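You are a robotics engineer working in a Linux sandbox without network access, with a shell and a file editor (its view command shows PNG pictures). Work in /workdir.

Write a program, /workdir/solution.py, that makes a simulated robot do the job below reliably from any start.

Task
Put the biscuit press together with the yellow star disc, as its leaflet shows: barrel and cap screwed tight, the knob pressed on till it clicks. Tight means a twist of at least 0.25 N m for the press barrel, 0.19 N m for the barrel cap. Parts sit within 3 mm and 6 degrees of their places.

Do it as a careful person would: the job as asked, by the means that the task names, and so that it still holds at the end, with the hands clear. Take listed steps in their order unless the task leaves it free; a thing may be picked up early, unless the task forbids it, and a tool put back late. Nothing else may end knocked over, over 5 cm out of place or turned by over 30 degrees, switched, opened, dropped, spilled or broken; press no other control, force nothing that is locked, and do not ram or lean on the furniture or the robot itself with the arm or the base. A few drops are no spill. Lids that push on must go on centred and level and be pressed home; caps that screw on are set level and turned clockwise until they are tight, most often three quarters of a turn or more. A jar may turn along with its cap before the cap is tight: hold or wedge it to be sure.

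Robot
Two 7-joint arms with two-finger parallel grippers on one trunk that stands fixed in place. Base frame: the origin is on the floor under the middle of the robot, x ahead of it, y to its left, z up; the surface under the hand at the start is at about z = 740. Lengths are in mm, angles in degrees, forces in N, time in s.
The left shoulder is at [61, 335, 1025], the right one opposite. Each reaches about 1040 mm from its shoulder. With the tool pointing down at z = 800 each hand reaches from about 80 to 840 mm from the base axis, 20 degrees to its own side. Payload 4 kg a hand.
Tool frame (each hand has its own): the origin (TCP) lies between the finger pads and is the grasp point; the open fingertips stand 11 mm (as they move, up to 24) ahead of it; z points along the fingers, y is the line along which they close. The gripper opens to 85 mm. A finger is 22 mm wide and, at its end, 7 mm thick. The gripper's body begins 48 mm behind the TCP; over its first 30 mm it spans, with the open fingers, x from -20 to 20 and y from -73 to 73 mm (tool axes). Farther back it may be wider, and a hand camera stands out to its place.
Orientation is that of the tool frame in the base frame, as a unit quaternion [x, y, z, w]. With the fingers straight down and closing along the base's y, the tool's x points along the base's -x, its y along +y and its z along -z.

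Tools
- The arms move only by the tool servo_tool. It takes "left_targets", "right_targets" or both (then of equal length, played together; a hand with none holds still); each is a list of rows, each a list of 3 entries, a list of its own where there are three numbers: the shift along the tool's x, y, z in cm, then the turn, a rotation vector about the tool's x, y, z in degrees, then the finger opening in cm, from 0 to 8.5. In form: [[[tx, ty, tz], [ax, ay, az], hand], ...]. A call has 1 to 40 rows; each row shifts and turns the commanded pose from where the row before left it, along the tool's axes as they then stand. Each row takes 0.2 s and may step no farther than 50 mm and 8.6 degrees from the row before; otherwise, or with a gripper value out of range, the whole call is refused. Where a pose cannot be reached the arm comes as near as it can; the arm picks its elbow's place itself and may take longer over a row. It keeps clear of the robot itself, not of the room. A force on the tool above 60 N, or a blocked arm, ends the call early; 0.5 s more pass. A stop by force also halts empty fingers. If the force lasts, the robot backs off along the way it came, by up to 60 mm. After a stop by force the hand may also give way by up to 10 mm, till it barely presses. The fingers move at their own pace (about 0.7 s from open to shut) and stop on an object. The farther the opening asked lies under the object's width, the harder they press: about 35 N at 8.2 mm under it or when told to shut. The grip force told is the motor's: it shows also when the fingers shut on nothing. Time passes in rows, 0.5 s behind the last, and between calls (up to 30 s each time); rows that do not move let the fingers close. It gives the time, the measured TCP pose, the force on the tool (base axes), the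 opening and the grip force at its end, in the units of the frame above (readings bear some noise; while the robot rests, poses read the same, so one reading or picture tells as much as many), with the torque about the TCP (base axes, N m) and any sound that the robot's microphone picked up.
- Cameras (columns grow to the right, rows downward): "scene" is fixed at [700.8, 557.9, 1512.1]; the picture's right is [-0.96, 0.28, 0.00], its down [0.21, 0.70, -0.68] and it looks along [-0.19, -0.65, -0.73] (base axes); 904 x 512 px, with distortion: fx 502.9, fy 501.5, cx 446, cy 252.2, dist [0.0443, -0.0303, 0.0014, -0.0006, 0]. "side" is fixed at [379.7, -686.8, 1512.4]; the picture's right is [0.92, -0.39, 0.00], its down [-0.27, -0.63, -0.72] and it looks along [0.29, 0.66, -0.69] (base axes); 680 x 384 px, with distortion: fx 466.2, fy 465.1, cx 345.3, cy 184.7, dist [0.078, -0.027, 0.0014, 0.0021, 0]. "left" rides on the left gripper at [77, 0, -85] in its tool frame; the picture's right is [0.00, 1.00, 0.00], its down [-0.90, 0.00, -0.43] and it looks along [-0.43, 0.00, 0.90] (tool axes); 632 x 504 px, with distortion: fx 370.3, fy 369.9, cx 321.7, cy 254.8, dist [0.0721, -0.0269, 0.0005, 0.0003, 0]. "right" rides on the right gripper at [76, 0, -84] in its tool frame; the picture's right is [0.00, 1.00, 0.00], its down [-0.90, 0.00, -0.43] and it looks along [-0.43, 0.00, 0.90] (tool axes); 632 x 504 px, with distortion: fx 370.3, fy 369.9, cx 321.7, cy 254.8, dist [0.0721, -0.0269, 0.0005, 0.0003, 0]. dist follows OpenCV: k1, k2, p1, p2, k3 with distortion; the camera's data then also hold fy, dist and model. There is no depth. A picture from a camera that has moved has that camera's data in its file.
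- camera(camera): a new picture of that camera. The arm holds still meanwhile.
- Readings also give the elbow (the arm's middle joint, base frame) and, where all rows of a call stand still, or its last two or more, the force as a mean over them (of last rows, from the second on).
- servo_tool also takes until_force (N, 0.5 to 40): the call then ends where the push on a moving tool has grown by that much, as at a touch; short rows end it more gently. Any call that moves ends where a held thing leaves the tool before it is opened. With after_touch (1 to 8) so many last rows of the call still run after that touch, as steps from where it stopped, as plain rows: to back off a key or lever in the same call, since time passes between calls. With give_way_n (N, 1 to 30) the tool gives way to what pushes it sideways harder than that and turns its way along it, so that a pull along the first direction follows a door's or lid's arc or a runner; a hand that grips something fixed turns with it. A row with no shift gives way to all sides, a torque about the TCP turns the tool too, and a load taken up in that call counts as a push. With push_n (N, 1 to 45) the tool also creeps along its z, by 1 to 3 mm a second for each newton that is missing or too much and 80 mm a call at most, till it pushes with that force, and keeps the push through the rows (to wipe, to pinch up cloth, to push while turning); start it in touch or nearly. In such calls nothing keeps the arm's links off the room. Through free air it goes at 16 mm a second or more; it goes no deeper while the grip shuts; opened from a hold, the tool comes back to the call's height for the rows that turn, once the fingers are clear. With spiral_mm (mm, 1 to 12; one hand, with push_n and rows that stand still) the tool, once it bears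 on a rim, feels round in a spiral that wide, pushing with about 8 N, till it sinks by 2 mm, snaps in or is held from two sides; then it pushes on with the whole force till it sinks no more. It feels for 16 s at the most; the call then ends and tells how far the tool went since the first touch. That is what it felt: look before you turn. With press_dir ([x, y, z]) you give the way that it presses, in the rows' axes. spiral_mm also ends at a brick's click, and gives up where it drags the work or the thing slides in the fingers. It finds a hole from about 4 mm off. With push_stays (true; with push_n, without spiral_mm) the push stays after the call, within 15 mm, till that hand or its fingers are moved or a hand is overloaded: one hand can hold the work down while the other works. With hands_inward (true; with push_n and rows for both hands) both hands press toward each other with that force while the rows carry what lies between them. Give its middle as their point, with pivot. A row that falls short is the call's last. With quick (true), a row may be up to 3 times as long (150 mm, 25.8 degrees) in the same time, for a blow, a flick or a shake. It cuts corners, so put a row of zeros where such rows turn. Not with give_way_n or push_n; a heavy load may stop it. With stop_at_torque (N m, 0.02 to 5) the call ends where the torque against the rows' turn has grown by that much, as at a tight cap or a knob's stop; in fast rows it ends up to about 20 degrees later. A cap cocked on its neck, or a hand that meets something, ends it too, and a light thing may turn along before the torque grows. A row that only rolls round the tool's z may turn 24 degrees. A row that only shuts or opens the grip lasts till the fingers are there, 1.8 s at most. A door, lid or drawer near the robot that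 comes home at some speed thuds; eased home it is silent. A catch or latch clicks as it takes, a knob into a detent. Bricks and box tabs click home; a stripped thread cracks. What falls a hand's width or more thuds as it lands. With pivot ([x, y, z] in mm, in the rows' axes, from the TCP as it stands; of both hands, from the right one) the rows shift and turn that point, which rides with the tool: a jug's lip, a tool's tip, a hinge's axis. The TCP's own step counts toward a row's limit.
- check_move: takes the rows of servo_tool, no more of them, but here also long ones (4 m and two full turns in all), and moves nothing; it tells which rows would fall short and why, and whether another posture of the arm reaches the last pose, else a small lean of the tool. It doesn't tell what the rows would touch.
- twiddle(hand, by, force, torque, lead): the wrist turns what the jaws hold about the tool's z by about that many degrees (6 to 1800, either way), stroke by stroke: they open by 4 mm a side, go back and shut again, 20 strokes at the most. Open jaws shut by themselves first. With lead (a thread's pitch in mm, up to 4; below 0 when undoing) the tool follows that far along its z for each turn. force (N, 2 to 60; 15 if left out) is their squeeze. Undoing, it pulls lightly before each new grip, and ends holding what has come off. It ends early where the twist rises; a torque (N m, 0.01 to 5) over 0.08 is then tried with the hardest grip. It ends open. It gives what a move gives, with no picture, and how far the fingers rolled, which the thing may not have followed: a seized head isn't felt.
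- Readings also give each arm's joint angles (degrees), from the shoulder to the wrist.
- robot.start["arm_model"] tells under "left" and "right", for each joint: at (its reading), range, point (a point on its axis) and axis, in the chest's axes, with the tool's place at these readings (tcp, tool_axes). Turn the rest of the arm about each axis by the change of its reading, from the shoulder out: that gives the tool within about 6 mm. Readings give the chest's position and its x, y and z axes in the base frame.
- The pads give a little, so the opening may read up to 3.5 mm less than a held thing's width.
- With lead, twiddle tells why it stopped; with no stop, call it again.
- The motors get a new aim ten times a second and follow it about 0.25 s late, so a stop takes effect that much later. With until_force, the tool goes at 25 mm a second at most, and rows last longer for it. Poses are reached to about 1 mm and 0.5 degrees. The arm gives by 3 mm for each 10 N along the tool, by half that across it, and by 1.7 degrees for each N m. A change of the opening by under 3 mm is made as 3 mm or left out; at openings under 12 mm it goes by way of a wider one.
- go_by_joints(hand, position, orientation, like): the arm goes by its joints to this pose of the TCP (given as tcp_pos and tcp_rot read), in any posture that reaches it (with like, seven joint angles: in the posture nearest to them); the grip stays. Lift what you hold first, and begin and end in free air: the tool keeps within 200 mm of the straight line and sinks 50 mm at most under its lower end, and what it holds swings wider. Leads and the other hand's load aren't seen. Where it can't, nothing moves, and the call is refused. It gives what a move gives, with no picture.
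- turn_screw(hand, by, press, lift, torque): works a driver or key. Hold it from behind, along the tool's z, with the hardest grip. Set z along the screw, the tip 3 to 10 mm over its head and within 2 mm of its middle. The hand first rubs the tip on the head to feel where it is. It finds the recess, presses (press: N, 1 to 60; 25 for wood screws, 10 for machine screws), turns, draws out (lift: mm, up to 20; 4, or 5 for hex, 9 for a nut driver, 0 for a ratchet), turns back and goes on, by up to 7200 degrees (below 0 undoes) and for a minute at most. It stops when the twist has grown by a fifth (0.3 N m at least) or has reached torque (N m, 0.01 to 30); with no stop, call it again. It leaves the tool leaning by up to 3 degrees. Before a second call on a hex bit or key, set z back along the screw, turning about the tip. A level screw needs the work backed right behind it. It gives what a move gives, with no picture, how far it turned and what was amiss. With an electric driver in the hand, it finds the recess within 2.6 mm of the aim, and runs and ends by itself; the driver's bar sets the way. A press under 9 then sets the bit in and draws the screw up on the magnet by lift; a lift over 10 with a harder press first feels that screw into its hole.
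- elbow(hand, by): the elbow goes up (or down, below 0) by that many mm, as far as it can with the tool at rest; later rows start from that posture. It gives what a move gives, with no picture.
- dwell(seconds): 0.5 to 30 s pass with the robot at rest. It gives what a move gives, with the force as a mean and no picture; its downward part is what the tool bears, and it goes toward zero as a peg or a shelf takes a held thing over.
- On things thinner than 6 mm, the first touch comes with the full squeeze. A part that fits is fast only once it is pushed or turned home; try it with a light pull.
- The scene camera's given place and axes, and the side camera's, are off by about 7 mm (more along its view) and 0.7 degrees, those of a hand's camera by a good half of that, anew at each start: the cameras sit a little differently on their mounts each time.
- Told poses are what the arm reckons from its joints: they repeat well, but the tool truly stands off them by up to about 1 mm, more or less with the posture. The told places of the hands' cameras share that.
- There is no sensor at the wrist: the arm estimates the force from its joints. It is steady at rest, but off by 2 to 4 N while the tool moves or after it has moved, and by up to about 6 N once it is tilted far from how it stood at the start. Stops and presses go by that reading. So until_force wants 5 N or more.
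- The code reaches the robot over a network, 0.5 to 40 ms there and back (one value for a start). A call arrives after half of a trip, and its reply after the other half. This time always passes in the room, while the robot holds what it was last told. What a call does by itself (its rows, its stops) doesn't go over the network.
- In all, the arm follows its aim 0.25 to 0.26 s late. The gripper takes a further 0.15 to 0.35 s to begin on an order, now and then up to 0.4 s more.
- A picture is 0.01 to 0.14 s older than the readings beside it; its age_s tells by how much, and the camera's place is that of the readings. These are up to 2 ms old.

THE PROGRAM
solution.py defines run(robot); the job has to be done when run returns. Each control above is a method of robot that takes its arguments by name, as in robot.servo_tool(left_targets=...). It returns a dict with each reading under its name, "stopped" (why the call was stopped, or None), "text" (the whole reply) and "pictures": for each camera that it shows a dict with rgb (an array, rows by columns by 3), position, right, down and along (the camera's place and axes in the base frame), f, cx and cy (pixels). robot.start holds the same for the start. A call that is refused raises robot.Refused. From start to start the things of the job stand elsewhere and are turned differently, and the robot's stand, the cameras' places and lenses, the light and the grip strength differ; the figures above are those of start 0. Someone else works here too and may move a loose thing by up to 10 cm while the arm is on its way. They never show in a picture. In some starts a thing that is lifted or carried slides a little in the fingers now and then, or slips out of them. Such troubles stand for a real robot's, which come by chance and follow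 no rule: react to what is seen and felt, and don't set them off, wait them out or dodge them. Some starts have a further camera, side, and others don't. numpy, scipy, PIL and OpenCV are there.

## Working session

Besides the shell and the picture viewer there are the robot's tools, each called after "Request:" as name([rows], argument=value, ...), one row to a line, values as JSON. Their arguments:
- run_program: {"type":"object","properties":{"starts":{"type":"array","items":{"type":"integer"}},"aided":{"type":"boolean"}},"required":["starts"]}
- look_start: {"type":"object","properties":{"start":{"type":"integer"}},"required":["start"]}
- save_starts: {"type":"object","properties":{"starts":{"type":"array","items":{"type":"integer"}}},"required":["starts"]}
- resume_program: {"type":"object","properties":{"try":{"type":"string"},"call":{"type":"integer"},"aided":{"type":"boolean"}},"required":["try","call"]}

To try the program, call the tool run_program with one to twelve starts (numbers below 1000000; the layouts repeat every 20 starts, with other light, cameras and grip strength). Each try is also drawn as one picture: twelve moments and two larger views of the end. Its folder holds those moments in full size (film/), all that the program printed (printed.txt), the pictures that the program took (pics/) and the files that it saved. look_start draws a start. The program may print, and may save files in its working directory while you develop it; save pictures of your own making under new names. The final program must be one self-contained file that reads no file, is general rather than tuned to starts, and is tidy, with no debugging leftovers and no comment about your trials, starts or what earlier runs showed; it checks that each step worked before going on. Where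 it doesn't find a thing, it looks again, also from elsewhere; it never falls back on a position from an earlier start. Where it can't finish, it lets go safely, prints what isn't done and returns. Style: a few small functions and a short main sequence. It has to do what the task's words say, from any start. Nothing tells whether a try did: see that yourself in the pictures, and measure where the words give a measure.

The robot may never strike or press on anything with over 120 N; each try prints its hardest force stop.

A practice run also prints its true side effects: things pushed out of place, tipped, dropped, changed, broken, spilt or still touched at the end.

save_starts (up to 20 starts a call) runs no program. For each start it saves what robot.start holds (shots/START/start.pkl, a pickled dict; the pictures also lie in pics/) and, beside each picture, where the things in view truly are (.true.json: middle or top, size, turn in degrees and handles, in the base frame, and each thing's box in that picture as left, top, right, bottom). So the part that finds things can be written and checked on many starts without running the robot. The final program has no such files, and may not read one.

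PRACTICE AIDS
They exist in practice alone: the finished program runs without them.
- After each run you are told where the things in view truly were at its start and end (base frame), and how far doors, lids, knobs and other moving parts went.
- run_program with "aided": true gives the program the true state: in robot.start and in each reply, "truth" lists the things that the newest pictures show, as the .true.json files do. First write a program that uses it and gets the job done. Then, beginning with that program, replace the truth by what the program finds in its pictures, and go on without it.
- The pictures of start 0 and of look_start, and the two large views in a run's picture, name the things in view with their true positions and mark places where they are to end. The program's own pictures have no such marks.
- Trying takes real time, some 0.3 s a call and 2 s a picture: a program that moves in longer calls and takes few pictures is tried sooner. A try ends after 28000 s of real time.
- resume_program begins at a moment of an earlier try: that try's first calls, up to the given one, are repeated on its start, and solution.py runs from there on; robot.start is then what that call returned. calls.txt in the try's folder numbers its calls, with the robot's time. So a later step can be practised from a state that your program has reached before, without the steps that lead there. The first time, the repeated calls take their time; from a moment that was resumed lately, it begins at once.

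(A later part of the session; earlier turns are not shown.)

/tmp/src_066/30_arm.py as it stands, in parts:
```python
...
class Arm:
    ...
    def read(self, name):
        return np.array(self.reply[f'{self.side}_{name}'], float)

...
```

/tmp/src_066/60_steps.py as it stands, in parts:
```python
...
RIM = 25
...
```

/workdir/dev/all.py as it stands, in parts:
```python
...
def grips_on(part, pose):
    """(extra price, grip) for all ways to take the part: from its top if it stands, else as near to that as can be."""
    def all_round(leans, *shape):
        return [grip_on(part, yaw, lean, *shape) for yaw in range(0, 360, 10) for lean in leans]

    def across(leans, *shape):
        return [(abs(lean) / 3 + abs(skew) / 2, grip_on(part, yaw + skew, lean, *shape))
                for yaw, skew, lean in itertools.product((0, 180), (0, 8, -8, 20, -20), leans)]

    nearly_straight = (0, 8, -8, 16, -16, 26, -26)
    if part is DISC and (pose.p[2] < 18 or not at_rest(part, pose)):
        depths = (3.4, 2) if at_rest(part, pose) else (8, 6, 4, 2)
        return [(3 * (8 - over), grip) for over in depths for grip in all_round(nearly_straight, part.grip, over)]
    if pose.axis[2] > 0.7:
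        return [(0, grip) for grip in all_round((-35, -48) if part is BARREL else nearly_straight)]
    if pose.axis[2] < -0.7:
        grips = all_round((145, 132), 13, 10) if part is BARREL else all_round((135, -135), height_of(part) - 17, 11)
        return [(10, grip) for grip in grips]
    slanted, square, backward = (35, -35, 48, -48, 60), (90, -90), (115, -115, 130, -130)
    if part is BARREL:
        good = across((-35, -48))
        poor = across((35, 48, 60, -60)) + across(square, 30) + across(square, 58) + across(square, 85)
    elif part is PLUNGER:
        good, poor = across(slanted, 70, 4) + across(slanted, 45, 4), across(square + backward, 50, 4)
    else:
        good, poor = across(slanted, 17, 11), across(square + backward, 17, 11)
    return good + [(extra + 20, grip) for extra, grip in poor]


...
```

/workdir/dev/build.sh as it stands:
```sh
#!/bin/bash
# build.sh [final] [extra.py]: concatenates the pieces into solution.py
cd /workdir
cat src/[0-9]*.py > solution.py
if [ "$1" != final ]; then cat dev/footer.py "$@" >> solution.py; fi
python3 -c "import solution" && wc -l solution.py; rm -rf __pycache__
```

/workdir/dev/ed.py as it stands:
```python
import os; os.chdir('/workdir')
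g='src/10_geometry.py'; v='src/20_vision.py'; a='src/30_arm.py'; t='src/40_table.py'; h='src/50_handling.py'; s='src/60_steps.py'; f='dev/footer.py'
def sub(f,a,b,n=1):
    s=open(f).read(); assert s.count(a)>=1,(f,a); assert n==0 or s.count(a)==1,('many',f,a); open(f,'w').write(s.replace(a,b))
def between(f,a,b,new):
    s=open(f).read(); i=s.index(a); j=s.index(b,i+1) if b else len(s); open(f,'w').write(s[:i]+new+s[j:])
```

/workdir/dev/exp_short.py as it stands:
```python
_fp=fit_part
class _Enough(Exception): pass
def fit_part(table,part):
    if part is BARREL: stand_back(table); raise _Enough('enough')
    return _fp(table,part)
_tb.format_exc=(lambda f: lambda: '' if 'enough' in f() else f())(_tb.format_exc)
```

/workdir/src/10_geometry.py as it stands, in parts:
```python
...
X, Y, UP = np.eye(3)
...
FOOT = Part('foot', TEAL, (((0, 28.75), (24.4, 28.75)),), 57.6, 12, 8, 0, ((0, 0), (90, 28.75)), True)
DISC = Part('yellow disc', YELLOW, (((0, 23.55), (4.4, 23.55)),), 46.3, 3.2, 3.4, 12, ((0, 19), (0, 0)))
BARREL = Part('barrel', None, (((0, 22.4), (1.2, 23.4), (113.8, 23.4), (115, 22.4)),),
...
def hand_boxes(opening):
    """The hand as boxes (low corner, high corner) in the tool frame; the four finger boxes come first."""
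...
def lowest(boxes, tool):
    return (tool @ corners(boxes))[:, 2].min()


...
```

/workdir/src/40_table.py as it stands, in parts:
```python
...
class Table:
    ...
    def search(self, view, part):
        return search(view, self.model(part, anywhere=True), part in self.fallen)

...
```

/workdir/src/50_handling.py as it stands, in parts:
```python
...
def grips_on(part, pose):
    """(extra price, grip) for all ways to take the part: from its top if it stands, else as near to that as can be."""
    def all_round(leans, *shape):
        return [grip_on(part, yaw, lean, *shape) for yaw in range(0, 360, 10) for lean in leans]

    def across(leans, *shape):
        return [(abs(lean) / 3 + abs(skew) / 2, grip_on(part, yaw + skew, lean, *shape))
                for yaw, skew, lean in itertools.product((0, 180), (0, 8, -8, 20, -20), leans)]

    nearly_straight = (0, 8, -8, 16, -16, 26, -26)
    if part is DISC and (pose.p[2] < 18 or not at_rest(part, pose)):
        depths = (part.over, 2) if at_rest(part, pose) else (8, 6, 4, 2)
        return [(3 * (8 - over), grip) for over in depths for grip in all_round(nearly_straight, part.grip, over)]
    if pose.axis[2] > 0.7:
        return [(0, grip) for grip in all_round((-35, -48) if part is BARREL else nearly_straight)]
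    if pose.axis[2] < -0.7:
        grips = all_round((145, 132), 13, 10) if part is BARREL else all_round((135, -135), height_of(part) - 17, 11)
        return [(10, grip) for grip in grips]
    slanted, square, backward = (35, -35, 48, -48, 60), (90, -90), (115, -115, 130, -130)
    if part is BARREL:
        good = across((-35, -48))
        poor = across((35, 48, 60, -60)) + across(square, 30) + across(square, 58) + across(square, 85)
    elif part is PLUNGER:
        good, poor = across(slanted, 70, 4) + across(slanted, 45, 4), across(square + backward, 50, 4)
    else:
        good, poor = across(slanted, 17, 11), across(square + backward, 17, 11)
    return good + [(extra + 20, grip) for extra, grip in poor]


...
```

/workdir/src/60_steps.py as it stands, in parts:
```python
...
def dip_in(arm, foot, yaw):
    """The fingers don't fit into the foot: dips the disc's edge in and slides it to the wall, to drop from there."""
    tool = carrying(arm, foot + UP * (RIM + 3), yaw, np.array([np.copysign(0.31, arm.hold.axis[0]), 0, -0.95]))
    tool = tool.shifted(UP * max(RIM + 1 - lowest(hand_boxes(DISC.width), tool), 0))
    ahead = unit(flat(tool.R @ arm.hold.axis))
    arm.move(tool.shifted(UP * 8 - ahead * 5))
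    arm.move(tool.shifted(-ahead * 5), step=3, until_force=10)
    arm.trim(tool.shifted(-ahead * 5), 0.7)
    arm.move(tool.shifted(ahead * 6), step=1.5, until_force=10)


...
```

```bash
cd /workdir; for s in 442 448 446 441; do echo == $s; grep -n "measure_hold yellow" runs/069_start$s/log.txt | cut -c1-220; n=$(grep -n "measure_hold yellow" runs/069_start$s/log.txt | head -1 | cut -d: -f1); sed -n "$((n-4)),$((n+16))p" runs/069_start$s/log.txt | cut -c1-200; done; echo; grep -l "yellow disc was caught" runs/0[4-6]*/printed.txt | wc -l; ls -d runs/0[4-6]*/ | wc -l; grep -l "yellow disc was caught" runs/0[4-6]*/printed.txt
```

```text
== 442
111: 131.3 c75      = measure_hold yellow disc moved [-1.5  0.6  0.6] (underside [-1.5  0.6  0.6]) turned [0.6 0.4 0. ] scores 0.83 err [ 1.6 -0.8 -1. ] true [525.0, 19.0, 793.0] tilt 1 yaw -178.0
255: 275.3 c178      = measure_hold yellow disc moved [ 1.3 -0.2  0.8] (underside [ 1.3 -0.2  0.8]) turned [-0.3  0.2 -0. ] scores 0.82 err [-1.   0.5 -1.1] true [477.0, 37.0, 793.0] tilt 180 yaw -32.0
 127.0 c73      = choose bring the yellow disc to the press price 21 of 42/48
 131.3 c74      . R servo 18  [525.2  18.9  72.4] yaw -60 lean 0.2 w 46.8 F [0.0, -0.1, -1.0] J [ 25  52 -23  74  22  58  68] ez 545 
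 131.3 c75      view 19 right
 131.3 c75      > measure_hold 
 131.3 c75      = measure_hold yellow disc moved [-1.5  0.6  0.6] (underside [-1.5  0.6  0.6]) turned [0.6 0.4 0. ] scores 0.83 err [ 1.6 -0.8 -1. ] true [525.0, 19.0, 793.0] tilt 1 yaw -178.0
 131.3 c75      = see foot [459.9   4.    0. ] score 1.00 share 1.00 err [0.9 0.  0.2] true [459.0, 4.0, 752.0] tilt 0 yaw -144.0
 132.6 c76      . R servo 3  [458.    5.7  59.3] yaw -60 lean 0.4 w 46.8 F [1.1, 0.8, 0.2] J [ 27  47 -23  89  23  48  62] ez 575 
 134.0 c77      . R servo 4  [459.9   3.4  58.3] yaw -60 lean 18.1 w 46.8 F [1.5, 0.3, -0.5] J [  8  51 -36  92  14  43  78] ez 553 
 135.3 c78      . R servo 4 {'until_force': 10} [458.7   3.6  49.6] yaw -60 lean 17.6 w 46.8 F [0.4, 1.8, 1.4] J [  9  51 -35  92  14  41  77] ez 551 
 137.6 c79      . R servo 9 {'until_force': 10} [465.2  -4.7  50.9] yaw -60 lean 17.9 w 46.8 F [0.8, 1.2, 1.1] J [  7  52 -36  91  14  43  79] ez 547 
 138.8 c80      . R servo 1  [465.   -5.2  50.9] yaw -60 lean 17.9 w 60.3 F [1.5, 1.4, 0.9] J [  7  52 -36  91  14  43  79] ez 547 
 139.5 c81      . R servo 1  [465.   -5.2  51. ] yaw -60 lean 17.9 w 60.3 F [1.5, 1.3, 0.9] J [  7  52 -36  91  14  43  79] ez 547 
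 140.8 c82      . R servo 4  [464.8  -5.   90.8] yaw -60 lean 17.9 w 60.8 F [1.9, 0.6, 0.8] J [  6  48 -38  90  12  48  78] ez 568 
 140.8 c82    > feel_top yellow disc
 140.8 c83      = choose feel the press price 5 of 42/48
 143.0 c84      . R servo 8  [460.2   3.7  88.8] yaw -105 lean 0.3 w 60.8 F [0.5, 1.9, 0.0] J [ 32  42 -13  88  11  51  26] ez 596 
 143.0 c85      view 20 right
 143.0 c85      = see foot [460.3   3.4   0. ] score 1.00 share 1.00 err [0.3 0.4 0.2] true [460.0, 3.0, 752.0] tilt 0 yaw -145.0
 144.6 c86      . R servo 2  [460.1   3.4  74.2] yaw -105 lean 0.4 w 0.0 F [-0.1, -0.5, 0.5] J [ 32  44 -13  88  12  50  26] ez 588 
 145.3 c87      . R servo 1  [460.1   3.4  74.3] yaw -105 lean 0.4 w 0.0 F [0.0, -0.5, 0.5] J [ 32  44 -13  88  12  50  26] ez 588 
 146.0 c88      . R servo 1  [460.1   3.4  74.2] yaw -105 lean 0.4 w 0.0 F [0.1, -0.5, 0.5] J [ 32  44 -13  88  12  50  26] ez 588 
== 448
111: 125.8 c75      = measure_hold yellow disc moved [ 0.5 -0.5  0.8] (underside [ 0.6 -0.4  0.8]) turned [-1.   0.5  0. ] scores 0.83 err [ 0.2 -1.8 -1.6] true [519.0, 28.0, 792.0] tilt 1 yaw -178.0
241: 259.6 c171      = measure_hold yellow disc moved [-2.8  0.8  1.1] (underside [-2.8  0.8  1.1]) turned [-0.1  0.1  0. ] scores 0.84 err [ 1.2  2.  -1.5] true [457.0, 77.0, 793.0] tilt 180 yaw -159.0
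 121.8 c73      = choose bring the yellow disc to the press price 17 of 41/48
 125.8 c74      . R servo 16  [519.   26.6  70.4] yaw -105 lean 0.1 w 46.8 F [0.5, -0.2, -2.4] J [36 50 -3 74  3 56 34] ez 556 
 125.8 c75      view 19 right
 125.8 c75      > measure_hold 
 125.8 c75      = measure_hold yellow disc moved [ 0.5 -0.5  0.8] (underside [ 0.6 -0.4  0.8]) turned [-1.   0.5  0. ] scores 0.83 err [ 0.2 -1.8 -1.6] true [519.0, 28.0, 792.0] tilt 1 yaw -178.0
 125.8 c75      = see foot [461.3  62.3   0. ] score 1.00 share 1.00 err [ 0.3 -0.7  0.2] true [461.0, 63.0, 752.0] tilt 0 yaw 5.0
 127.1 c76      . R servo 3  [461.6  61.4  58.8] yaw -105 lean 1.3 w 46.8 F [0.6, -0.4, -1.0] J [42 49 -4 78  3 54 29] ez 559 
 128.4 c77      . R servo 4  [462.1  59.8  58.3] yaw -104 lean 17.6 w 46.8 F [1.3, 0.5, -1.1] J [ 28  44 -14  97  -3  26  40] ez 590 
 129.7 c78      . R servo 4 {'until_force': 10} [461.5  59.6  49.3] yaw -105 lean 17.4 w 46.8 F [1.7, 1.2, -0.6] J [ 29  45 -14  98  -3  25  40] ez 585 
 132.1 c79      . R servo 9 {'until_force': 10} [458.4  49.2  50.6] yaw -105 lean 17.4 w 46.8 F [1.4, 2.1, -1.1] J [ 27  44 -15  99  -3  25  40] ez 589 
 133.2 c80      . R servo 1  [458.2  48.5  50.2] yaw -105 lean 17.7 w 60.8 F [1.1, 1.4, -2.2] J [ 28  44 -15 100  -3  24  40] ez 590 
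 133.9 c81      . R servo 1  [458.1  48.4  50.2] yaw -105 lean 17.7 w 60.8 F [1.2, 1.6, -2.1] J [ 28  44 -15 100  -3  24  40] ez 590 
 135.2 c82      . R servo 4  [458.  49.  90.] yaw -105 lean 17.7 w 60.8 F [0.1, 1.1, -2.5] J [ 27  40 -15  98  -3  29  40] ez 610 
 135.2 c82    > feel_top yellow disc
 135.2 c83      = choose feel the press price 2 of 43/48
 136.7 c84      . R servo 4  [461.4  62.3  88.8] yaw -105 lean 0.2 w 60.8 F [-0.9, 0.0, -0.9] J [42 46 -3 78  3 56 29] ez 576 
 136.7 c85      view 20 right
 136.7 c85      = see foot [461.   60.9   0. ] score 0.84 share 1.00 err [-0.  -1.1  0.2] true [461.0, 62.0, 752.0] tilt 0 yaw 5.0
 138.3 c86      . R servo 2  [461.1  60.6  73.8] yaw -105 lean 0.2 w 0.0 F [-1.2, 0.5, -0.4] J [42 47 -3 79  3 54 28] ez 570 
 139.1 c87      . R servo 1  [461.1  60.6  73.7] yaw -105 lean 0.2 w 0.0 F [-1.2, 0.4, -0.3] J [42 47 -3 79  3 54 28] ez 570 
 139.8 c88      . R servo 1  [461.1  60.6  73.7] yaw -105 lean 0.2 w 0.0 F [-1.2, 0.3, -0.3] J [42 47 -3 79  3 54 28] ez 570 
== 446
114: 132.0 c78      = measure_hold yellow disc moved [1.4 0.2 0.2] (underside [1.5 0.1 0.2]) turned [ 0.7  1.4 -0. ] scores 0.85 err [-1.2 -0.6 -0.5] true [644.0, -14.0, 793.0] tilt 1 yaw 141.0
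 129.1 c76      = choose bring the yellow disc to the press price 15 of 37/48
 132.0 c77      . R servo 11  [643.1 -15.5  73. ] yaw -120 lean 0.4 w 46.4 F [1.0, -2.1, 0.3] J [27 61 -2 49  1 70 31] ez 489 
 132.0 c78      view 20 right
 132.0 c78      > measure_hold 
 132.0 c78      = measure_hold yellow disc moved [1.4 0.2 0.2] (underside [1.5 0.1 0.2]) turned [ 0.7  1.4 -0. ] scores 0.85 err [-1.2 -0.6 -0.5] true [644.0, -14.0, 793.0] tilt 1 yaw 141.0
 132.0 c78      = see foot [596.6  34.4   0. ] score 0.97 share 1.00 err [-0.4 -0.6  0.2] true [597.0, 35.0, 752.0] tilt 0 yaw 98.0
 133.3 c79      . R servo 3  [595.4  33.2  59.9] yaw -120 lean 1.8 w 46.4 F [-0.1, -2.0, -0.3] J [35 60  1 54  1 68 25] ez 495 
 134.6 c80      . R servo 4  [595.4  32.2  57.8] yaw -120 lean 16.8 w 46.4 F [0.2, -0.4, -0.8] J [26 51 -7 79 -4 36 33] ez 552 
 135.9 c81      . R servo 4 {'until_force': 10} [594.4  31.8  50.2] yaw -120 lean 16.4 w 46.4 F [0.3, -0.6, -1.6] J [27 51 -6 80 -4 35 32] ez 550 
 138.2 c82      . R servo 9 {'until_force': 10} [588.4  22.6  50.4] yaw -120 lean 16.7 w 46.4 F [0.2, -2.5, -1.4] J [26 50 -7 82 -4 34 33] ez 555 
 139.5 c83      . R servo 1  [588.5  22.6  50.5] yaw -120 lean 16.7 w 60.5 F [0.2, -2.5, -1.3] J [26 50 -7 82 -4 34 33] ez 555 
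 140.2 c84      . R servo 1  [588.4  22.6  50.4] yaw -120 lean 16.7 w 60.5 F [0.2, -2.4, -1.3] J [26 50 -7 82 -4 34 33] ez 555 
 141.5 c85      . R servo 4  [588.6  22.4  90.1] yaw -120 lean 16.7 w 60.5 F [0.1, -1.7, 0.1] J [26 47 -7 80 -4 38 32] ez 574 
 141.5 c85    > feel_top yellow disc
 141.5 c86      = choose feel the press price 4 of 43/48
 142.9 c87      . R servo 4  [595.8  34.8  88.8] yaw -120 lean 0.2 w 60.5 F [1.1, -3.0, -1.3] J [34 57 -1 54  1 69 26] ez 511 
 142.9 c88      view 21 right
 142.9 c88      = see foot [593.6  30.7   0. ] score 0.99 share 1.00 err [-0.4  0.7  0.2] true [594.0, 30.0, 752.0] tilt 0 yaw 96.0
 144.4 c89      . R servo 2  [593.8  30.   75. ] yaw -120 lean 0.3 w 0.0 F [-0.6, -1.9, -0.4] J [34 58 -1 55  1 67 26] ez 508 
 145.1 c90      . R servo 1  [593.8  30.   75. ] yaw -120 lean 0.3 w 0.0 F [-0.6, -1.9, -0.3] J [34 58 -1 55  1 67 26] ez 508 
 145.8 c91      . R servo 1  [593.8  30.   75.1] yaw -120 lean 0.3 w 0.0 F [-0.6, -1.9, -0.3] J [34 58 -1 55  1 67 26] ez 508 
== 441
113: 141.7 c77      = measure_hold yellow disc moved [-1.6 -0.   0.8] (underside [-1.6 -0.   0.8]) turned [-0.3  0.8  0. ] scores 0.89 err [ 0.4  0.6 -0.6] true [565.0, -132.0, 792.0] tilt 1 yaw 112.0
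 137.8 c75      = choose bring the yellow disc to the press price 20 of 41/48
 141.7 c76      . R servo 15  [ 565.3 -130.5   70.6] yaw -120 lean 0.3 w 46.7 F [1.4, -0.1, -2.1] J [21 46 -1 84  1 50 38] ez 580 
 141.7 c77      view 20 right
 141.7 c77      > measure_hold 
 141.7 c77      = measure_hold yellow disc moved [-1.6 -0.   0.8] (underside [-1.6 -0.   0.8]) turned [-0.3  0.8  0. ] scores 0.89 err [ 0.4  0.6 -0.6] true [565.0, -132.0, 792.0] tilt 1 yaw 112.0
 141.7 c77      = see foot [520.5 -80.9   0. ] score 1.00 share 1.00 err [0.5 1.1 0.2] true [520.0, -82.0, 752.0] tilt 0 yaw 18.0
 143.0 c78      . R servo 3  [522.2 -79.4  58.4] yaw -120 lean 0.9 w 46.7 F [-0.1, 0.3, -2.6] J [28 45 -1 87  1 48 31] ez 581 
 144.3 c79      . R servo 4  [520.4 -80.5  57.6] yaw -120 lean 16.8 w 46.7 F [1.0, 0.3, -0.9] J [ 14  40 -12 105  -6  22  42] ez 606 
 145.6 c80      . R servo 4 {'until_force': 10} [520.5 -80.1  48.8] yaw -120 lean 16.8 w 46.7 F [0.2, 1.5, -1.4] J [ 14  42 -12 105  -6  21  42] ez 601 
 146.6 c81      . R servo 2  [521.7 -81.1  49.2] yaw -120 lean 16.7 w 46.7 F [0.7, 1.5, 0.7] J [ 14  42 -13 104  -5  22  43] ez 601 
 147.5 c82      . R servo 2  [520.5 -80.5  49.1] yaw -120 lean 16.7 w 46.7 F [0.7, 1.1, -0.8] J [ 14  42 -13 105  -5  22  43] ez 601 
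 149.8 c83      . R servo 9 {'until_force': 10} [515.1 -89.8  50.1] yaw -120 lean 17.3 w 46.7 F [-1.0, 1.6, -0.3] J [ 12  41 -14 107  -6  20  44] ez 605 
 151.0 c84      . R servo 1  [514.6 -90.3  49.5] yaw -120 lean 17.2 w 60.8 F [-2.2, 2.1, -2.0] J [ 12  41 -14 107  -6  20  44] ez 604 
 151.7 c85      . R servo 1  [514.8 -90.2  49.7] yaw -120 lean 17.3 w 60.8 F [-2.1, 2.2, -2.1] J [ 12  41 -14 107  -6  20  44] ez 605 
 153.1 c86      . R servo 4  [515.  -90.3  89.5] yaw -120 lean 17.2 w 60.8 F [-2.1, -0.6, -3.2] J [ 12  36 -14 106  -6  26  43] ez 626 
 153.1 c86    > feel_top yellow disc
 153.1 c87      = choose feel the press price 5 of 42/48
 154.5 c88      . R servo 4  [520.1 -81.   88.7] yaw -120 lean 0.1 w 60.8 F [0.4, 0.6, -1.1] J [27 42 -1 88  1 50 31] ez 598 
 154.5 c89      view 21 right
 154.5 c89      = see foot [519.7 -82.1   0. ] score 1.00 share 1.00 err [-0.3  0.9  0.2] true [520.0, -83.0, 752.0] tilt 0 yaw 18.0
 155.6 c90      . R servo 2  [520.6 -82.2  73.6] yaw -120 lean 0.3 w 0.0 F [1.1, 1.4, -2.6] J [27 43 -1 88  1 49 31] ez 591 

18
141
runs/043_start131/printed.txt
runs/049_start163/printed.txt
runs/049_start167/printed.txt
runs/052_start163/printed.txt
runs/054_start163/printed.txt
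runs/055_start167/printed.txt
runs/056_start163/printed.txt
runs/057_start167/printed.txt
runs/058_start170/printed.txt
runs/058_start171/printed.txt
runs/058_start174/printed.txt
runs/058_start175/printed.txt
runs/058_start177/printed.txt
runs/058_start179/printed.txt
runs/062_start416/printed.txt
runs/063_start416/printed.txt
runs/069_start442/printed.txt
runs/069_start448/printed.txt
```

```bash
cd /workdir; cat > dev/dip.py <<'E'
import sys,re,glob,numpy as np
num=r'-?\d+\.?\d*'
for pat in sys.argv[1:]:
  for f in sorted(glob.glob('/workdir/runs/%s*/log.txt'%pat)):
    L=open(f).read().split('\n')
    for i,l in enumerate(L):
        if 'measure_hold yellow' in l and 'see foot' in L[i+1]:
            und=np.array(re.findall(num,re.search(r'underside \[([^\]]*)\]',l)[1]),float)
            m=re.search(r'err \[([^\]]*)\]',l); err=np.array(re.findall(num,m[1]),float) if m else np.zeros(3)
            f0=np.array(re.findall(num,re.search(r'see foot \[([^\]]*)\]',L[i+1])[1]),float)
            rest=L[i+2:i+30]
            try:
                sl=[x for x in rest if "{'until_force': 10}" in x][1]
                f1=[x for x in rest if 'see foot' in x][0]
                ft=[x for x in L[i+2:i+50] if '= feel_top' in x][0].split()[-1]
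            except IndexError: continue
            f1=np.array(re.findall(num,re.search(r'see foot \[([^\]]*)\]',f1)[1]),float)
            p=np.array(re.findall(num,re.search(r'\} \[([^\]]*)\]',sl)[1]),float)
            print(f.split('/')[-2],'tcpz %.1f'%p[2],'lean',re.search(r'lean (\S+)',sl)[1],'und',und,'errz',err[2],'pushed %.1f'%np.linalg.norm(f1-f0),'top',ft)
E
python3 dev/dip.py 059 060 063 067 069
```

```text
059_start170 tcpz 52.4 lean 9.8 und [-0.3  1.2  1.6] errz -1.5 pushed 2.7 top -0.1
059_start173 tcpz 50.0 lean 17.9 und [-0.3  0.5  0.5] errz -0.7 pushed 3.1 top -0.2
059_start176 tcpz 52.3 lean 9.8 und [-0.4 -0.9  0.8] errz -1.0 pushed 2.6 top -0.2
059_start178 tcpz 50.6 lean 17.8 und [-0.3 -0.6  1.4] errz -0.7 pushed 5.2 top 0.0
059_start180 tcpz 51.6 lean 10.3 und [-1.5  0.6  0.7] errz -1.1 pushed 4.7 top -0.1
059_start181 tcpz 51.5 lean 17.9 und [-0.8  0.9  2.2] errz -1.9 pushed 2.5 top -0.2
059_start182 tcpz 52.7 lean 9.8 und [ 0.6 -1.   0.9] errz -1.3 pushed 4.0 top 0.0
059_start183 tcpz 53.1 lean 9.5 und [-2.3  0.9  1.1] errz -1.7 pushed 2.3 top -0.2
060_start184 tcpz 50.6 lean 11.3 und [0.4 1.1 0.6] errz -0.6 pushed 4.3 top 0.0
060_start185 tcpz 49.8 lean 17.7 und [-0.1 -0.2  0.9] errz -1.7 pushed 4.5 top -0.2
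060_start186 tcpz 52.4 lean 9.4 und [1.4 0.4 0.8] errz -0.9 pushed 5.3 top -0.1
060_start187 tcpz 51.2 lean 17.1 und [0.3 0.7 0.8] errz -1.7 pushed 4.0 top -0.4
060_start188 tcpz 52.6 lean 18.1 und [-0.9  0.6  1.6] errz -1.7 pushed 2.7 top -0.1
060_start189 tcpz 53.0 lean 10.3 und [ 0.8 -0.6  1.7] errz -2.5 pushed 1.8 top 0.0
060_start190 tcpz 50.3 lean 17.5 und [-0.6 -0.9  1. ] errz -1.4 pushed 4.6 top 0.2
060_start191 tcpz 52.3 lean 1.8 und [ 1.  -0.7  0.9] errz -1.8 pushed 2.9 top -0.3
063_start415 tcpz 51.7 lean 2.2 und [ 1.  -0.3  1.1] errz -1.2 pushed 3.9 top -0.2
063_start416 tcpz 51.2 lean 17.7 und [ 0.5 -0.8  1.2] errz -1.2 pushed 1.2 top 8.1
063_start416 tcpz 53.5 lean 7.2 und [ 1.1 -0.8  1.4] errz -1.2 pushed 3.1 top 0.0
063_start420 tcpz 51.1 lean 17.7 und [-0.8  0.1  1.1] errz -1.9 pushed 2.3 top -0.1
063_start423 tcpz 51.5 lean 9.7 und [-0.7 -0.3  0.9] errz -1.7 pushed 3.9 top -0.1
067_start430 tcpz 52.1 lean 17.1 und [-1.3  0.6  0.6] errz -1.4 pushed 1.5 top -0.1
067_start431 tcpz 51.6 lean 1.4 und [ 0.2  0.  -0.1] errz -0.5 pushed 3.6 top -0.2
067_start432 tcpz 52.1 lean 17.6 und [-2.1  0.2  1.2] errz -1.1 pushed 2.4 top -0.1
067_start433 tcpz 53.1 lean 17.6 und [-1.3  1.1  1.1] errz -1.7 pushed 3.3 top 0.1
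067_start434 tcpz 50.3 lean 17.1 und [ 0.7 -0.9  0.3] errz -0.8 pushed 6.3 top -0.1
067_start435 tcpz 50.6 lean 17.5 und [-1.6  0.3  1. ] errz -1.3 pushed 3.6 top 0.0
067_start436 tcpz 50.6 lean 10.2 und [-0.7 -0.3  1.2] errz -1.7 pushed 3.8 top -0.1
067_start438 tcpz 49.6 lean 17.0 und [0.1 0.7 0.4] errz -0.9 pushed 2.6 top -0.3
067_start439 tcpz 51.3 lean 17.6 und [-1.8  0.6  0.9] errz -1.0 pushed 2.4 top -0.1
067_start440 tcpz 50.6 lean 17.1 und [ 0.3 -0.4  0.6] errz -0.9 pushed 5.1 top -0.1
067_start444 tcpz 52.8 lean 9.5 und [-0.5 -0.9  1.4] errz -1.6 pushed 1.2 top 0.0
069_start437 tcpz 50.8 lean 2.4 und [ 0.4 -0.4  1.2] errz -0.3 pushed 4.9 top 0.0
069_start438 tcpz 50.0 lean 8.2 und [-1.5  0.8  1.1] errz -1.4 pushed 3.1 top 0.1
069_start441 tcpz 50.1 lean 17.3 und [-1.6 -0.   0.8] errz -0.6 pushed 1.4 top 0.1
069_start442 tcpz 50.9 lean 17.9 und [-1.5  0.6  0.6] errz -1.0 pushed 0.7 top 8.8
069_start442 tcpz 50.1 lean 17.7 und [ 1.3 -0.2  0.8] errz -1.1 pushed 6.0 top 0.0
069_start443 tcpz 50.2 lean 8.0 und [-0.7  0.2  0.4] errz -0.4 pushed 2.0 top 0.0
069_start445 tcpz 49.8 lean 1.5 und [-0.2 -0.2  0.2] errz -0.1 pushed 4.2 top -0.2
069_start446 tcpz 50.4 lean 16.7 und [1.5 0.1 0.2] errz -0.5 pushed 4.8 top -0.2
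069_start447 tcpz 51.1 lean 7.5 und [-0.9  0.7  0.9] errz -1.4 pushed 1.4 top -0.1
069_start448 tcpz 50.6 lean 17.4 und [ 0.6 -0.4  0.8] errz -1.6 pushed 1.4 top 10.3
069_start448 tcpz 53.0 lean 9.9 und [-2.8  0.8  1.1] errz -1.5 pushed 3.0 top 0.1
069_start449 tcpz 51.0 lean 9.7 und [0.1 0.6 1.1] errz -1.6 pushed 2.2 top -0.2
069_start450 tcpz 51.1 lean 1.9 und [-1.3 -0.1  1.3] errz -0.8 pushed 1.9 top -0.3
069_start451 tcpz 50.8 lean 2.6 und [-0.3  0.7  1.2] errz -1.0 pushed 4.3 top -0.2
```

```bash
cd /workdir/dev; python3 - <<'E'
from ed import *
sub(g,"46.3, 3.2, 3.4, 12,","46.3, 3.2, 3, 12,")
sub(h,"depths = (part.over, 2) if at_rest","depths = (3.4, 2) if at_rest")
sub(s,"foot + UP * (RIM + 3), yaw, np.array([np.copysign(0.31, arm.hold.axis[0]), 0, -0.95]))","foot + UP * (RIM + 2), yaw, np.array([np.copysign(0.34, arm.hold.axis[0]), 0, -0.94]))")
sub(s,"max(RIM + 1 - lowest(hand_boxes(DISC.width), tool), 0)","max(RIM - lowest(hand_boxes(DISC.width), tool), 0)")
E
cd ..; dev/build.sh dev/exp_short.py
```

```text
1586 solution.py
```

Request:
run_program(starts=[416,441,442,448,447,450,430,444], aided=true)

```text
start 416: the program ran to its end; ended at 228 s after 146 calls; force stops 0; side effects: none; picture: runs/070_start416/film.png
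truly, at the start (base frame, mm): biscuit press foot middle [736.0, 152.0, 752.0], turned -119.0 degrees; yellow star disc middle [619.0, -260.0, 761.0], turned 87.0 degrees; press plunger middle [629.0, -71.0, 813.0], turned 162.0 degrees; press barrel middle [741.0, -81.0, 763.0], turned -8.0 degrees; barrel cap middle [612.0, 107.0, 750.0], turned 41.0 degrees; plunger knob middle [814.0, -162.0, 754.0], turned -20.0 degrees; pink flower disc middle [541.0, -255.0, 761.0], turned 87.0 degrees; pressing block middle [630.0, 385.0, 752.0], turned 90.0 degrees; disc rest middle [619.0, -260.0, 749.0], turned 177.0 degrees; green clover disc middle [697.0, -264.0, 761.0], turned 87.0 degrees; strainer plate middle [640.0, 490.0, 748.0], turned 90.0 degrees; pressing block middle [720.0, 385.0, 752.0], turned 90.0 degrees
truly, at the end (base frame, mm): biscuit press foot middle [460.0, -3.0, 752.0], turned 99.0 degrees; yellow star disc middle [461.0, -3.0, 754.0], turned 39.0 degrees; press plunger middle [629.0, -71.0, 813.0], turned 162.0 degrees; press barrel middle [741.0, -81.0, 763.0], turned -8.0 degrees; barrel cap middle [612.0, 107.0, 750.0], turned 41.0 degrees; plunger knob middle [814.0, -162.0, 754.0], turned -20.0 degrees; strainer plate middle [640.0, 490.0, 748.0], turned 90.0 degrees; pressing block middle [630.0, 385.0, 752.0], turned 90.0 degrees; pink flower disc middle [541.0, -255.0, 761.0], turned 87.0 degrees; disc rest middle [619.0, -260.0, 749.0], turned 177.0 degrees; pressing block middle [720.0, 385.0, 752.0], turned 90.0 degrees; pressing plate middle [760.0, 490.0, 753.0], turned 90.0 degrees; green clover disc middle [697.0, -264.0, 761.0], turned 87.0 degrees
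Trouble: the foot does not lie as it did.
Trouble: the yellow disc slipped out of the fingers.
Trouble: the yellow disc does not lie as it did.

t=228 calls=146 views=30 cpu=28

start 441: the program ran to its end; ended at 173 s after 98 calls; force stops 0; side effects: none; picture: runs/070_start441/film.png
truly, at the start (base frame, mm): biscuit press foot middle [612.0, -165.0, 752.0], turned 78.0 degrees; yellow star disc middle [681.0, -310.0, 761.0], turned 81.0 degrees; press plunger middle [687.0, -221.0, 813.0], turned -102.0 degrees; press barrel middle [437.0, -1.0, 763.0], turned 48.0 degrees; barrel cap middle [617.0, -8.0, 750.0], turned -42.0 degrees; plunger knob middle [763.0, -29.0, 754.0], turned 108.0 degrees; pink flower disc middle [603.0, -298.0, 761.0], turned 81.0 degrees; disc rest middle [681.0, -310.0, 749.0], turned 171.0 degrees; green clover disc middle [758.0, -322.0, 761.0], turned 81.0 degrees; pressing block middle [580.0, 335.0, 752.0], turned 90.0 degrees; pressing block middle [670.0, 335.0, 752.0], turned 90.0 degrees
truly, at the end (base frame, mm): biscuit press foot middle [517.0, -84.0, 752.0], turned 30.0 degrees; yellow star disc middle [518.0, -83.0, 754.0], turned 118.0 degrees; press plunger middle [687.0, -221.0, 813.0], turned -102.0 degrees; press barrel middle [437.0, -1.0, 763.0], turned 48.0 degrees; barrel cap middle [617.0, -8.0, 750.0], turned -42.0 degrees; plunger knob middle [763.0, -29.0, 754.0], turned 108.0 degrees; strainer plate middle [590.0, 440.0, 748.0], turned 90.0 degrees; pressing block middle [580.0, 335.0, 752.0], turned 90.0 degrees; pink flower disc middle [603.0, -298.0, 761.0], turned 81.0 degrees; pressing plate middle [710.0, 440.0, 753.0], turned 90.0 degrees; pressing block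 middle [670.0, 335.0, 752.0], turned 90.0 degrees; disc rest middle [681.0, -310.0, 749.0], turned 171.0 degrees; green clover disc middle [758.0, -322.0, 761.0], turned 81.0 degrees; thrust collar middle [755.0, 335.0, 744.0], turned 90.0 degrees

t=173 calls=98 views=22 cpu=20

start 442: the program ran to its end; ended at 159 s after 95 calls; force stops 0; side effects: none; picture: runs/070_start442/film.png
truly, at the start (base frame, mm): biscuit press foot middle [650.0, 178.0, 752.0], turned -165.0 degrees; yellow star disc middle [588.0, -277.0, 761.0], turned 92.0 degrees; press plunger middle [780.0, -49.0, 813.0], turned -141.0 degrees; press barrel middle [630.0, -71.0, 763.0], turned 177.0 degrees; barrel cap middle [656.0, -180.0, 750.0], turned -167.0 degrees; plunger knob middle [736.0, -206.0, 754.0], turned -171.0 degrees; pink flower disc middle [510.0, -280.0, 761.0], turned 92.0 degrees; pressing block middle [580.0, 335.0, 752.0], turned 90.0 degrees; disc rest middle [588.0, -277.0, 749.0], turned -178.0 degrees; green clover disc middle [666.0, -274.0, 761.0], turned 92.0 degrees; pressing block middle [670.0, 335.0, 752.0], turned 90.0 degrees; strainer plate middle [590.0, 440.0, 748.0], turned 90.0 degrees; thrust collar middle [755.0, 335.0, 744.0], turned 90.0 degrees; pressing plate middle [710.0, 440.0, 753.0], turned 90.0 degrees
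truly, at the end (base frame, mm): biscuit press foot middle [458.0, 1.0, 752.0], turned -145.0 degrees; yellow star disc middle [458.0, 1.0, 754.0], turned 173.0 degrees; press plunger middle [780.0, -49.0, 813.0], turned -141.0 degrees; press barrel middle [630.0, -71.0, 763.0], turned 177.0 degrees; barrel cap middle [656.0, -180.0, 750.0], turned -167.0 degrees; plunger knob middle [736.0, -206.0, 754.0], turned -171.0 degrees; strainer plate middle [590.0, 440.0, 748.0], turned 90.0 degrees; pressing block middle [580.0, 335.0, 752.0], turned 90.0 degrees; pink flower disc middle [510.0, -280.0, 761.0], turned 92.0 degrees; disc rest middle [588.0, -277.0, 749.0], turned -178.0 degrees; pressing plate middle [710.0, 440.0, 753.0], turned 90.0 degrees; pressing block middle [670.0, 335.0, 752.0], turned 90.0 degrees; green clover disc middle [666.0, -274.0, 761.0], turned 92.0 degrees; thrust collar middle [755.0, 335.0, 744.0], turned 90.0 degrees

t=159 calls=95 views=21 cpu=19

start 448: the program ran to its end; ended at 158 s after 98 calls; force stops 0; side effects: none; picture: runs/070_start448/film.png
truly, at the start (base frame, mm): biscuit press foot middle [583.0, 69.0, 752.0], turned 6.0 degrees; yellow star disc middle [715.0, -208.0, 761.0], turned 107.0 degrees; press plunger middle [645.0, -14.0, 813.0], turned 159.0 degrees; press barrel middle [734.0, 23.0, 763.0], turned -91.0 degrees; barrel cap middle [512.0, -65.0, 750.0], turned 158.0 degrees; plunger knob middle [723.0, -79.0, 754.0], turned -128.0 degrees; pink flower disc middle [641.0, -232.0, 761.0], turned 107.0 degrees; disc rest middle [715.0, -208.0, 749.0], turned -163.0 degrees; pressing block middle [580.0, 435.0, 752.0], turned 90.0 degrees
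truly, at the end (base frame, mm): biscuit press foot middle [459.0, 56.0, 752.0], turned 1.0 degrees; yellow star disc middle [459.0, 56.0, 754.0], turned -179.0 degrees; press plunger middle [645.0, -14.0, 813.0], turned 159.0 degrees; press barrel middle [734.0, 23.0, 763.0], turned -91.0 degrees; barrel cap middle [512.0, -65.0, 750.0], turned 158.0 degrees; plunger knob middle [723.0, -79.0, 754.0], turned -128.0 degrees; pressing block middle [580.0, 435.0, 752.0], turned 90.0 degrees; strainer plate middle [590.0, 540.0, 748.0], turned 90.0 degrees; pressing block middle [670.0, 435.0, 752.0], turned 90.0 degrees; pressing plate middle [710.0, 540.0, 753.0], turned 90.0 degrees; thrust collar middle [755.0, 435.0, 744.0], turned 90.0 degrees; pink flower disc middle [641.0, -232.0, 761.0], turned 107.0 degrees

t=158 calls=98 views=21 cpu=16

start 447: the program ran to its end; ended at 405 s after 277 calls; force stops 0; side effects: none; picture: runs/070_start447/film.png
truly, at the start (base frame, mm): biscuit press foot middle [646.0, 32.0, 752.0], turned -57.0 degrees; yellow star disc middle [575.0, -251.0, 761.0], turned 55.0 degrees; press plunger middle [736.0, -235.0, 813.0], turned 30.0 degrees; press barrel middle [529.0, -51.0, 763.0], turned -63.0 degrees; barrel cap middle [667.0, -97.0, 750.0], turned 63.0 degrees; plunger knob middle [748.0, 10.0, 754.0], turned -46.0 degrees; pressing block middle [580.0, 335.0, 752.0], turned 90.0 degrees; pink flower disc middle [512.0, -206.0, 761.0], turned 55.0 degrees; pressing block middle [670.0, 335.0, 752.0], turned 90.0 degrees; disc rest middle [575.0, -251.0, 749.0], turned 145.0 degrees; green clover disc middle [639.0, -296.0, 761.0], turned 55.0 degrees; strainer plate middle [590.0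, 440.0, 748.0], turned 90.0 degrees; thrust collar middle [755.0, 335.0, 744.0], turned 90.0 degrees; pressing plate middle [710.0, 440.0, 753.0], turned 90.0 degrees
truly, at the end (base frame, mm): biscuit press foot middle [408.0, 39.0, 752.0], turned -38.0 degrees; yellow star disc middle [408.0, 40.0, 754.0], turned 169.0 degrees; press plunger middle [736.0, -235.0, 813.0], turned 30.0 degrees; press barrel middle [529.0, -51.0, 763.0], turned -63.0 degrees; barrel cap middle [667.0, -97.0, 750.0], turned 63.0 degrees; plunger knob middle [748.0, 10.0, 754.0], turned -46.0 degrees; strainer plate middle [590.0, 440.0, 748.0], turned 90.0 degrees; pressing block middle [580.0, 335.0, 752.0], turned 90.0 degrees; green clover disc middle [639.0, -296.0, 761.0], turned 55.0 degrees; pressing plate middle [710.0, 440.0, 753.0], turned 90.0 degrees; pressing block middle [670.0, 335.0, 752.0], turned 90.0 degrees; disc rest middle [575.0, -251.0, 749.0], turned 145.0 degrees; pink flower disc middle [512.0, -206.0, 761.0], turned 55.0 degrees; thrust collar middle [755.0, 335.0, 744.0], turned 90.0 degrees
Trouble: the foot stands upside down.
Trouble: the foot is not seen where it was.
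Trouble: the foot is no longer where it was.
Trouble: the foot stands upside down.
Trouble: the foot is not between the fingers.
Trouble: the foot is not seen where it was.

t=405 calls=277 views=66 cpu=38

start 450: the program ran to its end; ended at 181 s after 106 calls; force stops 0; side effects: none; picture: runs/070_start450/film.png
truly, at the start (base frame, mm): biscuit press foot middle [622.0, -110.0, 752.0], turned -165.0 degrees; yellow star disc middle [657.0, -386.0, 761.0], turned 101.0 degrees; press plunger middle [754.0, -38.0, 813.0], turned -16.0 degrees; press barrel middle [583.0, -243.0, 763.0], turned -18.0 degrees; barrel cap middle [611.0, 68.0, 750.0], turned -96.0 degrees; plunger knob middle [699.0, -167.0, 754.0], turned -148.0 degrees; pink flower disc middle [580.0, -401.0, 761.0], turned 101.0 degrees; pressing block middle [580.0, 235.0, 752.0], turned 90.0 degrees; pressing block middle [670.0, 235.0, 752.0], turned 90.0 degrees; disc rest middle [657.0, -386.0, 749.0], turned -169.0 degrees; strainer plate middle [590.0, 340.0, 748.0], turned 90.0 degrees; green clover disc middle [733.0, -371.0, 761.0], turned 101.0 degrees; thrust collar middle [755.0, 235.0, 744.0], turned 90.0 degrees; pressing plate middle [710.0, 340.0, 753.0], turned 90.0 degrees
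truly, at the end (base frame, mm): biscuit press foot middle [462.0, 0.0, 752.0], turned 147.0 degrees; yellow star disc middle [462.0, 1.0, 754.0], turned 148.0 degrees; press plunger middle [754.0, -38.0, 813.0], turned -16.0 degrees; press barrel middle [583.0, -243.0, 763.0], turned -18.0 degrees; barrel cap middle [611.0, 68.0, 750.0], turned -96.0 degrees; plunger knob middle [699.0, -167.0, 754.0], turned -148.0 degrees; pink flower disc middle [580.0, -401.0, 761.0], turned 101.0 degrees; strainer plate middle [590.0, 340.0, 748.0], turned 90.0 degrees; disc rest middle [657.0, -386.0, 749.0], turned -169.0 degrees; pressing block middle [580.0, 235.0, 752.0], turned 90.0 degrees; green clover disc middle [733.0, -371.0, 761.0], turned 101.0 degrees; pressing plate middle [710.0, 340.0, 753.0], turned 90.0 degrees; pressing block middle [670.0, 235.0, 752.0], turned 90.0 degrees

t=181 calls=106 views=24 cpu=23

start 430: the program ran to its end; ended at 159 s after 97 calls; force stops 0; side effects: none; picture: runs/070_start430/film.png
truly, at the start (base frame, mm): biscuit press foot middle [622.0, -110.0, 752.0], turned -165.0 degrees; yellow star disc middle [657.0, -386.0, 761.0], turned 101.0 degrees; press plunger middle [754.0, -38.0, 813.0], turned -16.0 degrees; press barrel middle [583.0, -243.0, 763.0], turned -18.0 degrees; barrel cap middle [611.0, 68.0, 750.0], turned -96.0 degrees; plunger knob middle [699.0, -167.0, 754.0], turned -148.0 degrees; pink flower disc middle [580.0, -401.0, 761.0], turned 101.0 degrees; pressing block middle [580.0, 235.0, 752.0], turned 90.0 degrees; disc rest middle [657.0, -386.0, 749.0], turned -169.0 degrees; pressing block middle [670.0, 235.0, 752.0], turned 90.0 degrees; green clover disc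 middle [733.0, -371.0, 761.0], turned 101.0 degrees; strainer plate middle [590.0, 340.0, 748.0], turned 90.0 degrees; thrust collar middle [755.0, 235.0, 744.0], turned 90.0 degrees
truly, at the end (base frame, mm): biscuit press foot middle [458.0, -4.0, 752.0], turned 144.0 degrees; yellow star disc middle [458.0, -3.0, 754.0], turned 154.0 degrees; press plunger middle [754.0, -38.0, 813.0], turned -16.0 degrees; press barrel middle [583.0, -243.0, 763.0], turned -18.0 degrees; barrel cap middle [611.0, 68.0, 750.0], turned -96.0 degrees; plunger knob middle [699.0, -167.0, 754.0], turned -148.0 degrees; pink flower disc middle [580.0, -401.0, 761.0], turned 101.0 degrees; strainer plate middle [590.0, 340.0, 748.0], turned 90.0 degrees; disc rest middle [657.0, -386.0, 749.0], turned -169.0 degrees; pressing block middle [580.0, 235.0, 752.0], turned 90.0 degrees; green clover disc middle [733.0, -371.0, 761.0], turned 101.0 degrees

t=159 calls=97 views=21 cpu=19

start 444: the program ran to its end; ended at 172 s after 99 calls; force stops 0; side effects: none; picture: runs/070_start444/film.png
truly, at the start (base frame, mm): biscuit press foot middle [548.0, 57.0, 752.0], turned -12.0 degrees; yellow star disc middle [724.0, -247.0, 761.0], turned 89.0 degrees; press plunger middle [583.0, -164.0, 813.0], turned -11.0 degrees; press barrel middle [794.0, -111.0, 763.0], turned 96.0 degrees; barrel cap middle [697.0, -60.0, 750.0], turned -38.0 degrees; plunger knob middle [771.0, 234.0, 754.0], turned 5.0 degrees; pink flower disc middle [646.0, -246.0, 761.0], turned 89.0 degrees; disc rest middle [724.0, -247.0, 749.0], turned 179.0 degrees; pressing block middle [580.0, 385.0, 752.0], turned 90.0 degrees; green clover disc middle [802.0, -248.0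, 761.0], turned 89.0 degrees; pressing block middle [670.0, 385.0, 752.0], turned 90.0 degrees
truly, at the end (base frame, mm): biscuit press foot middle [475.0, 2.0, 752.0], turned -18.0 degrees; yellow star disc middle [476.0, 2.0, 754.0], turned -107.0 degrees; press plunger middle [583.0, -164.0, 813.0], turned -11.0 degrees; press barrel middle [794.0, -111.0, 763.0], turned 96.0 degrees; barrel cap middle [697.0, -60.0, 750.0], turned -38.0 degrees; plunger knob middle [771.0, 234.0, 754.0], turned 5.0 degrees; strainer plate middle [590.0, 490.0, 748.0], turned 90.0 degrees; pressing block middle [580.0, 385.0, 752.0], turned 90.0 degrees; pressing block middle [670.0, 385.0, 752.0], turned 90.0 degrees; pressing plate middle [710.0, 490.0, 753.0], turned 90.0 degrees; pink flower disc middle [646.0, -246.0, 761.0], turned 89.0 degrees; thrust collar middle [755.0, 385.0, 744.0], turned 90.0 degrees

t=172 calls=99 views=22 cpu=21
```

```bash
cd /workdir; python3 dev/dip.py 070
```

```text
070_start416 tcpz 49.2 lean 19.0 und [ 1.3 -0.9  0.8] errz -1.0 pushed 3.9 top 0.1
070_start430 tcpz 49.2 lean 18.9 und [-1.5  0.7  0.7] errz -1.1 pushed 2.5 top -0.2
070_start441 tcpz 49.3 lean 19.0 und [-0.9  0.3  0.8] errz -0.8 pushed 2.8 top 0.0
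070_start442 tcpz 49.1 lean 11.5 und [-1.   0.7  0.7] errz -1.0 pushed 3.2 top 0.0
070_start444 tcpz 48.8 lean 12.5 und [0.4 0.7 0.3] errz -1.0 pushed 6.1 top 0.0
070_start447 tcpz 49.5 lean 11.7 und [-0.4  0.6  0.7] errz -1.0 pushed 4.1 top -0.3
070_start448 tcpz 49.5 lean 19.0 und [ 0.7 -0.3  1. ] errz -1.5 pushed 6.5 top 0.1
070_start450 tcpz 50.3 lean 3.3 und [-0.7 -0.1  1.2] errz -0.9 pushed 2.7 top -0.4
```

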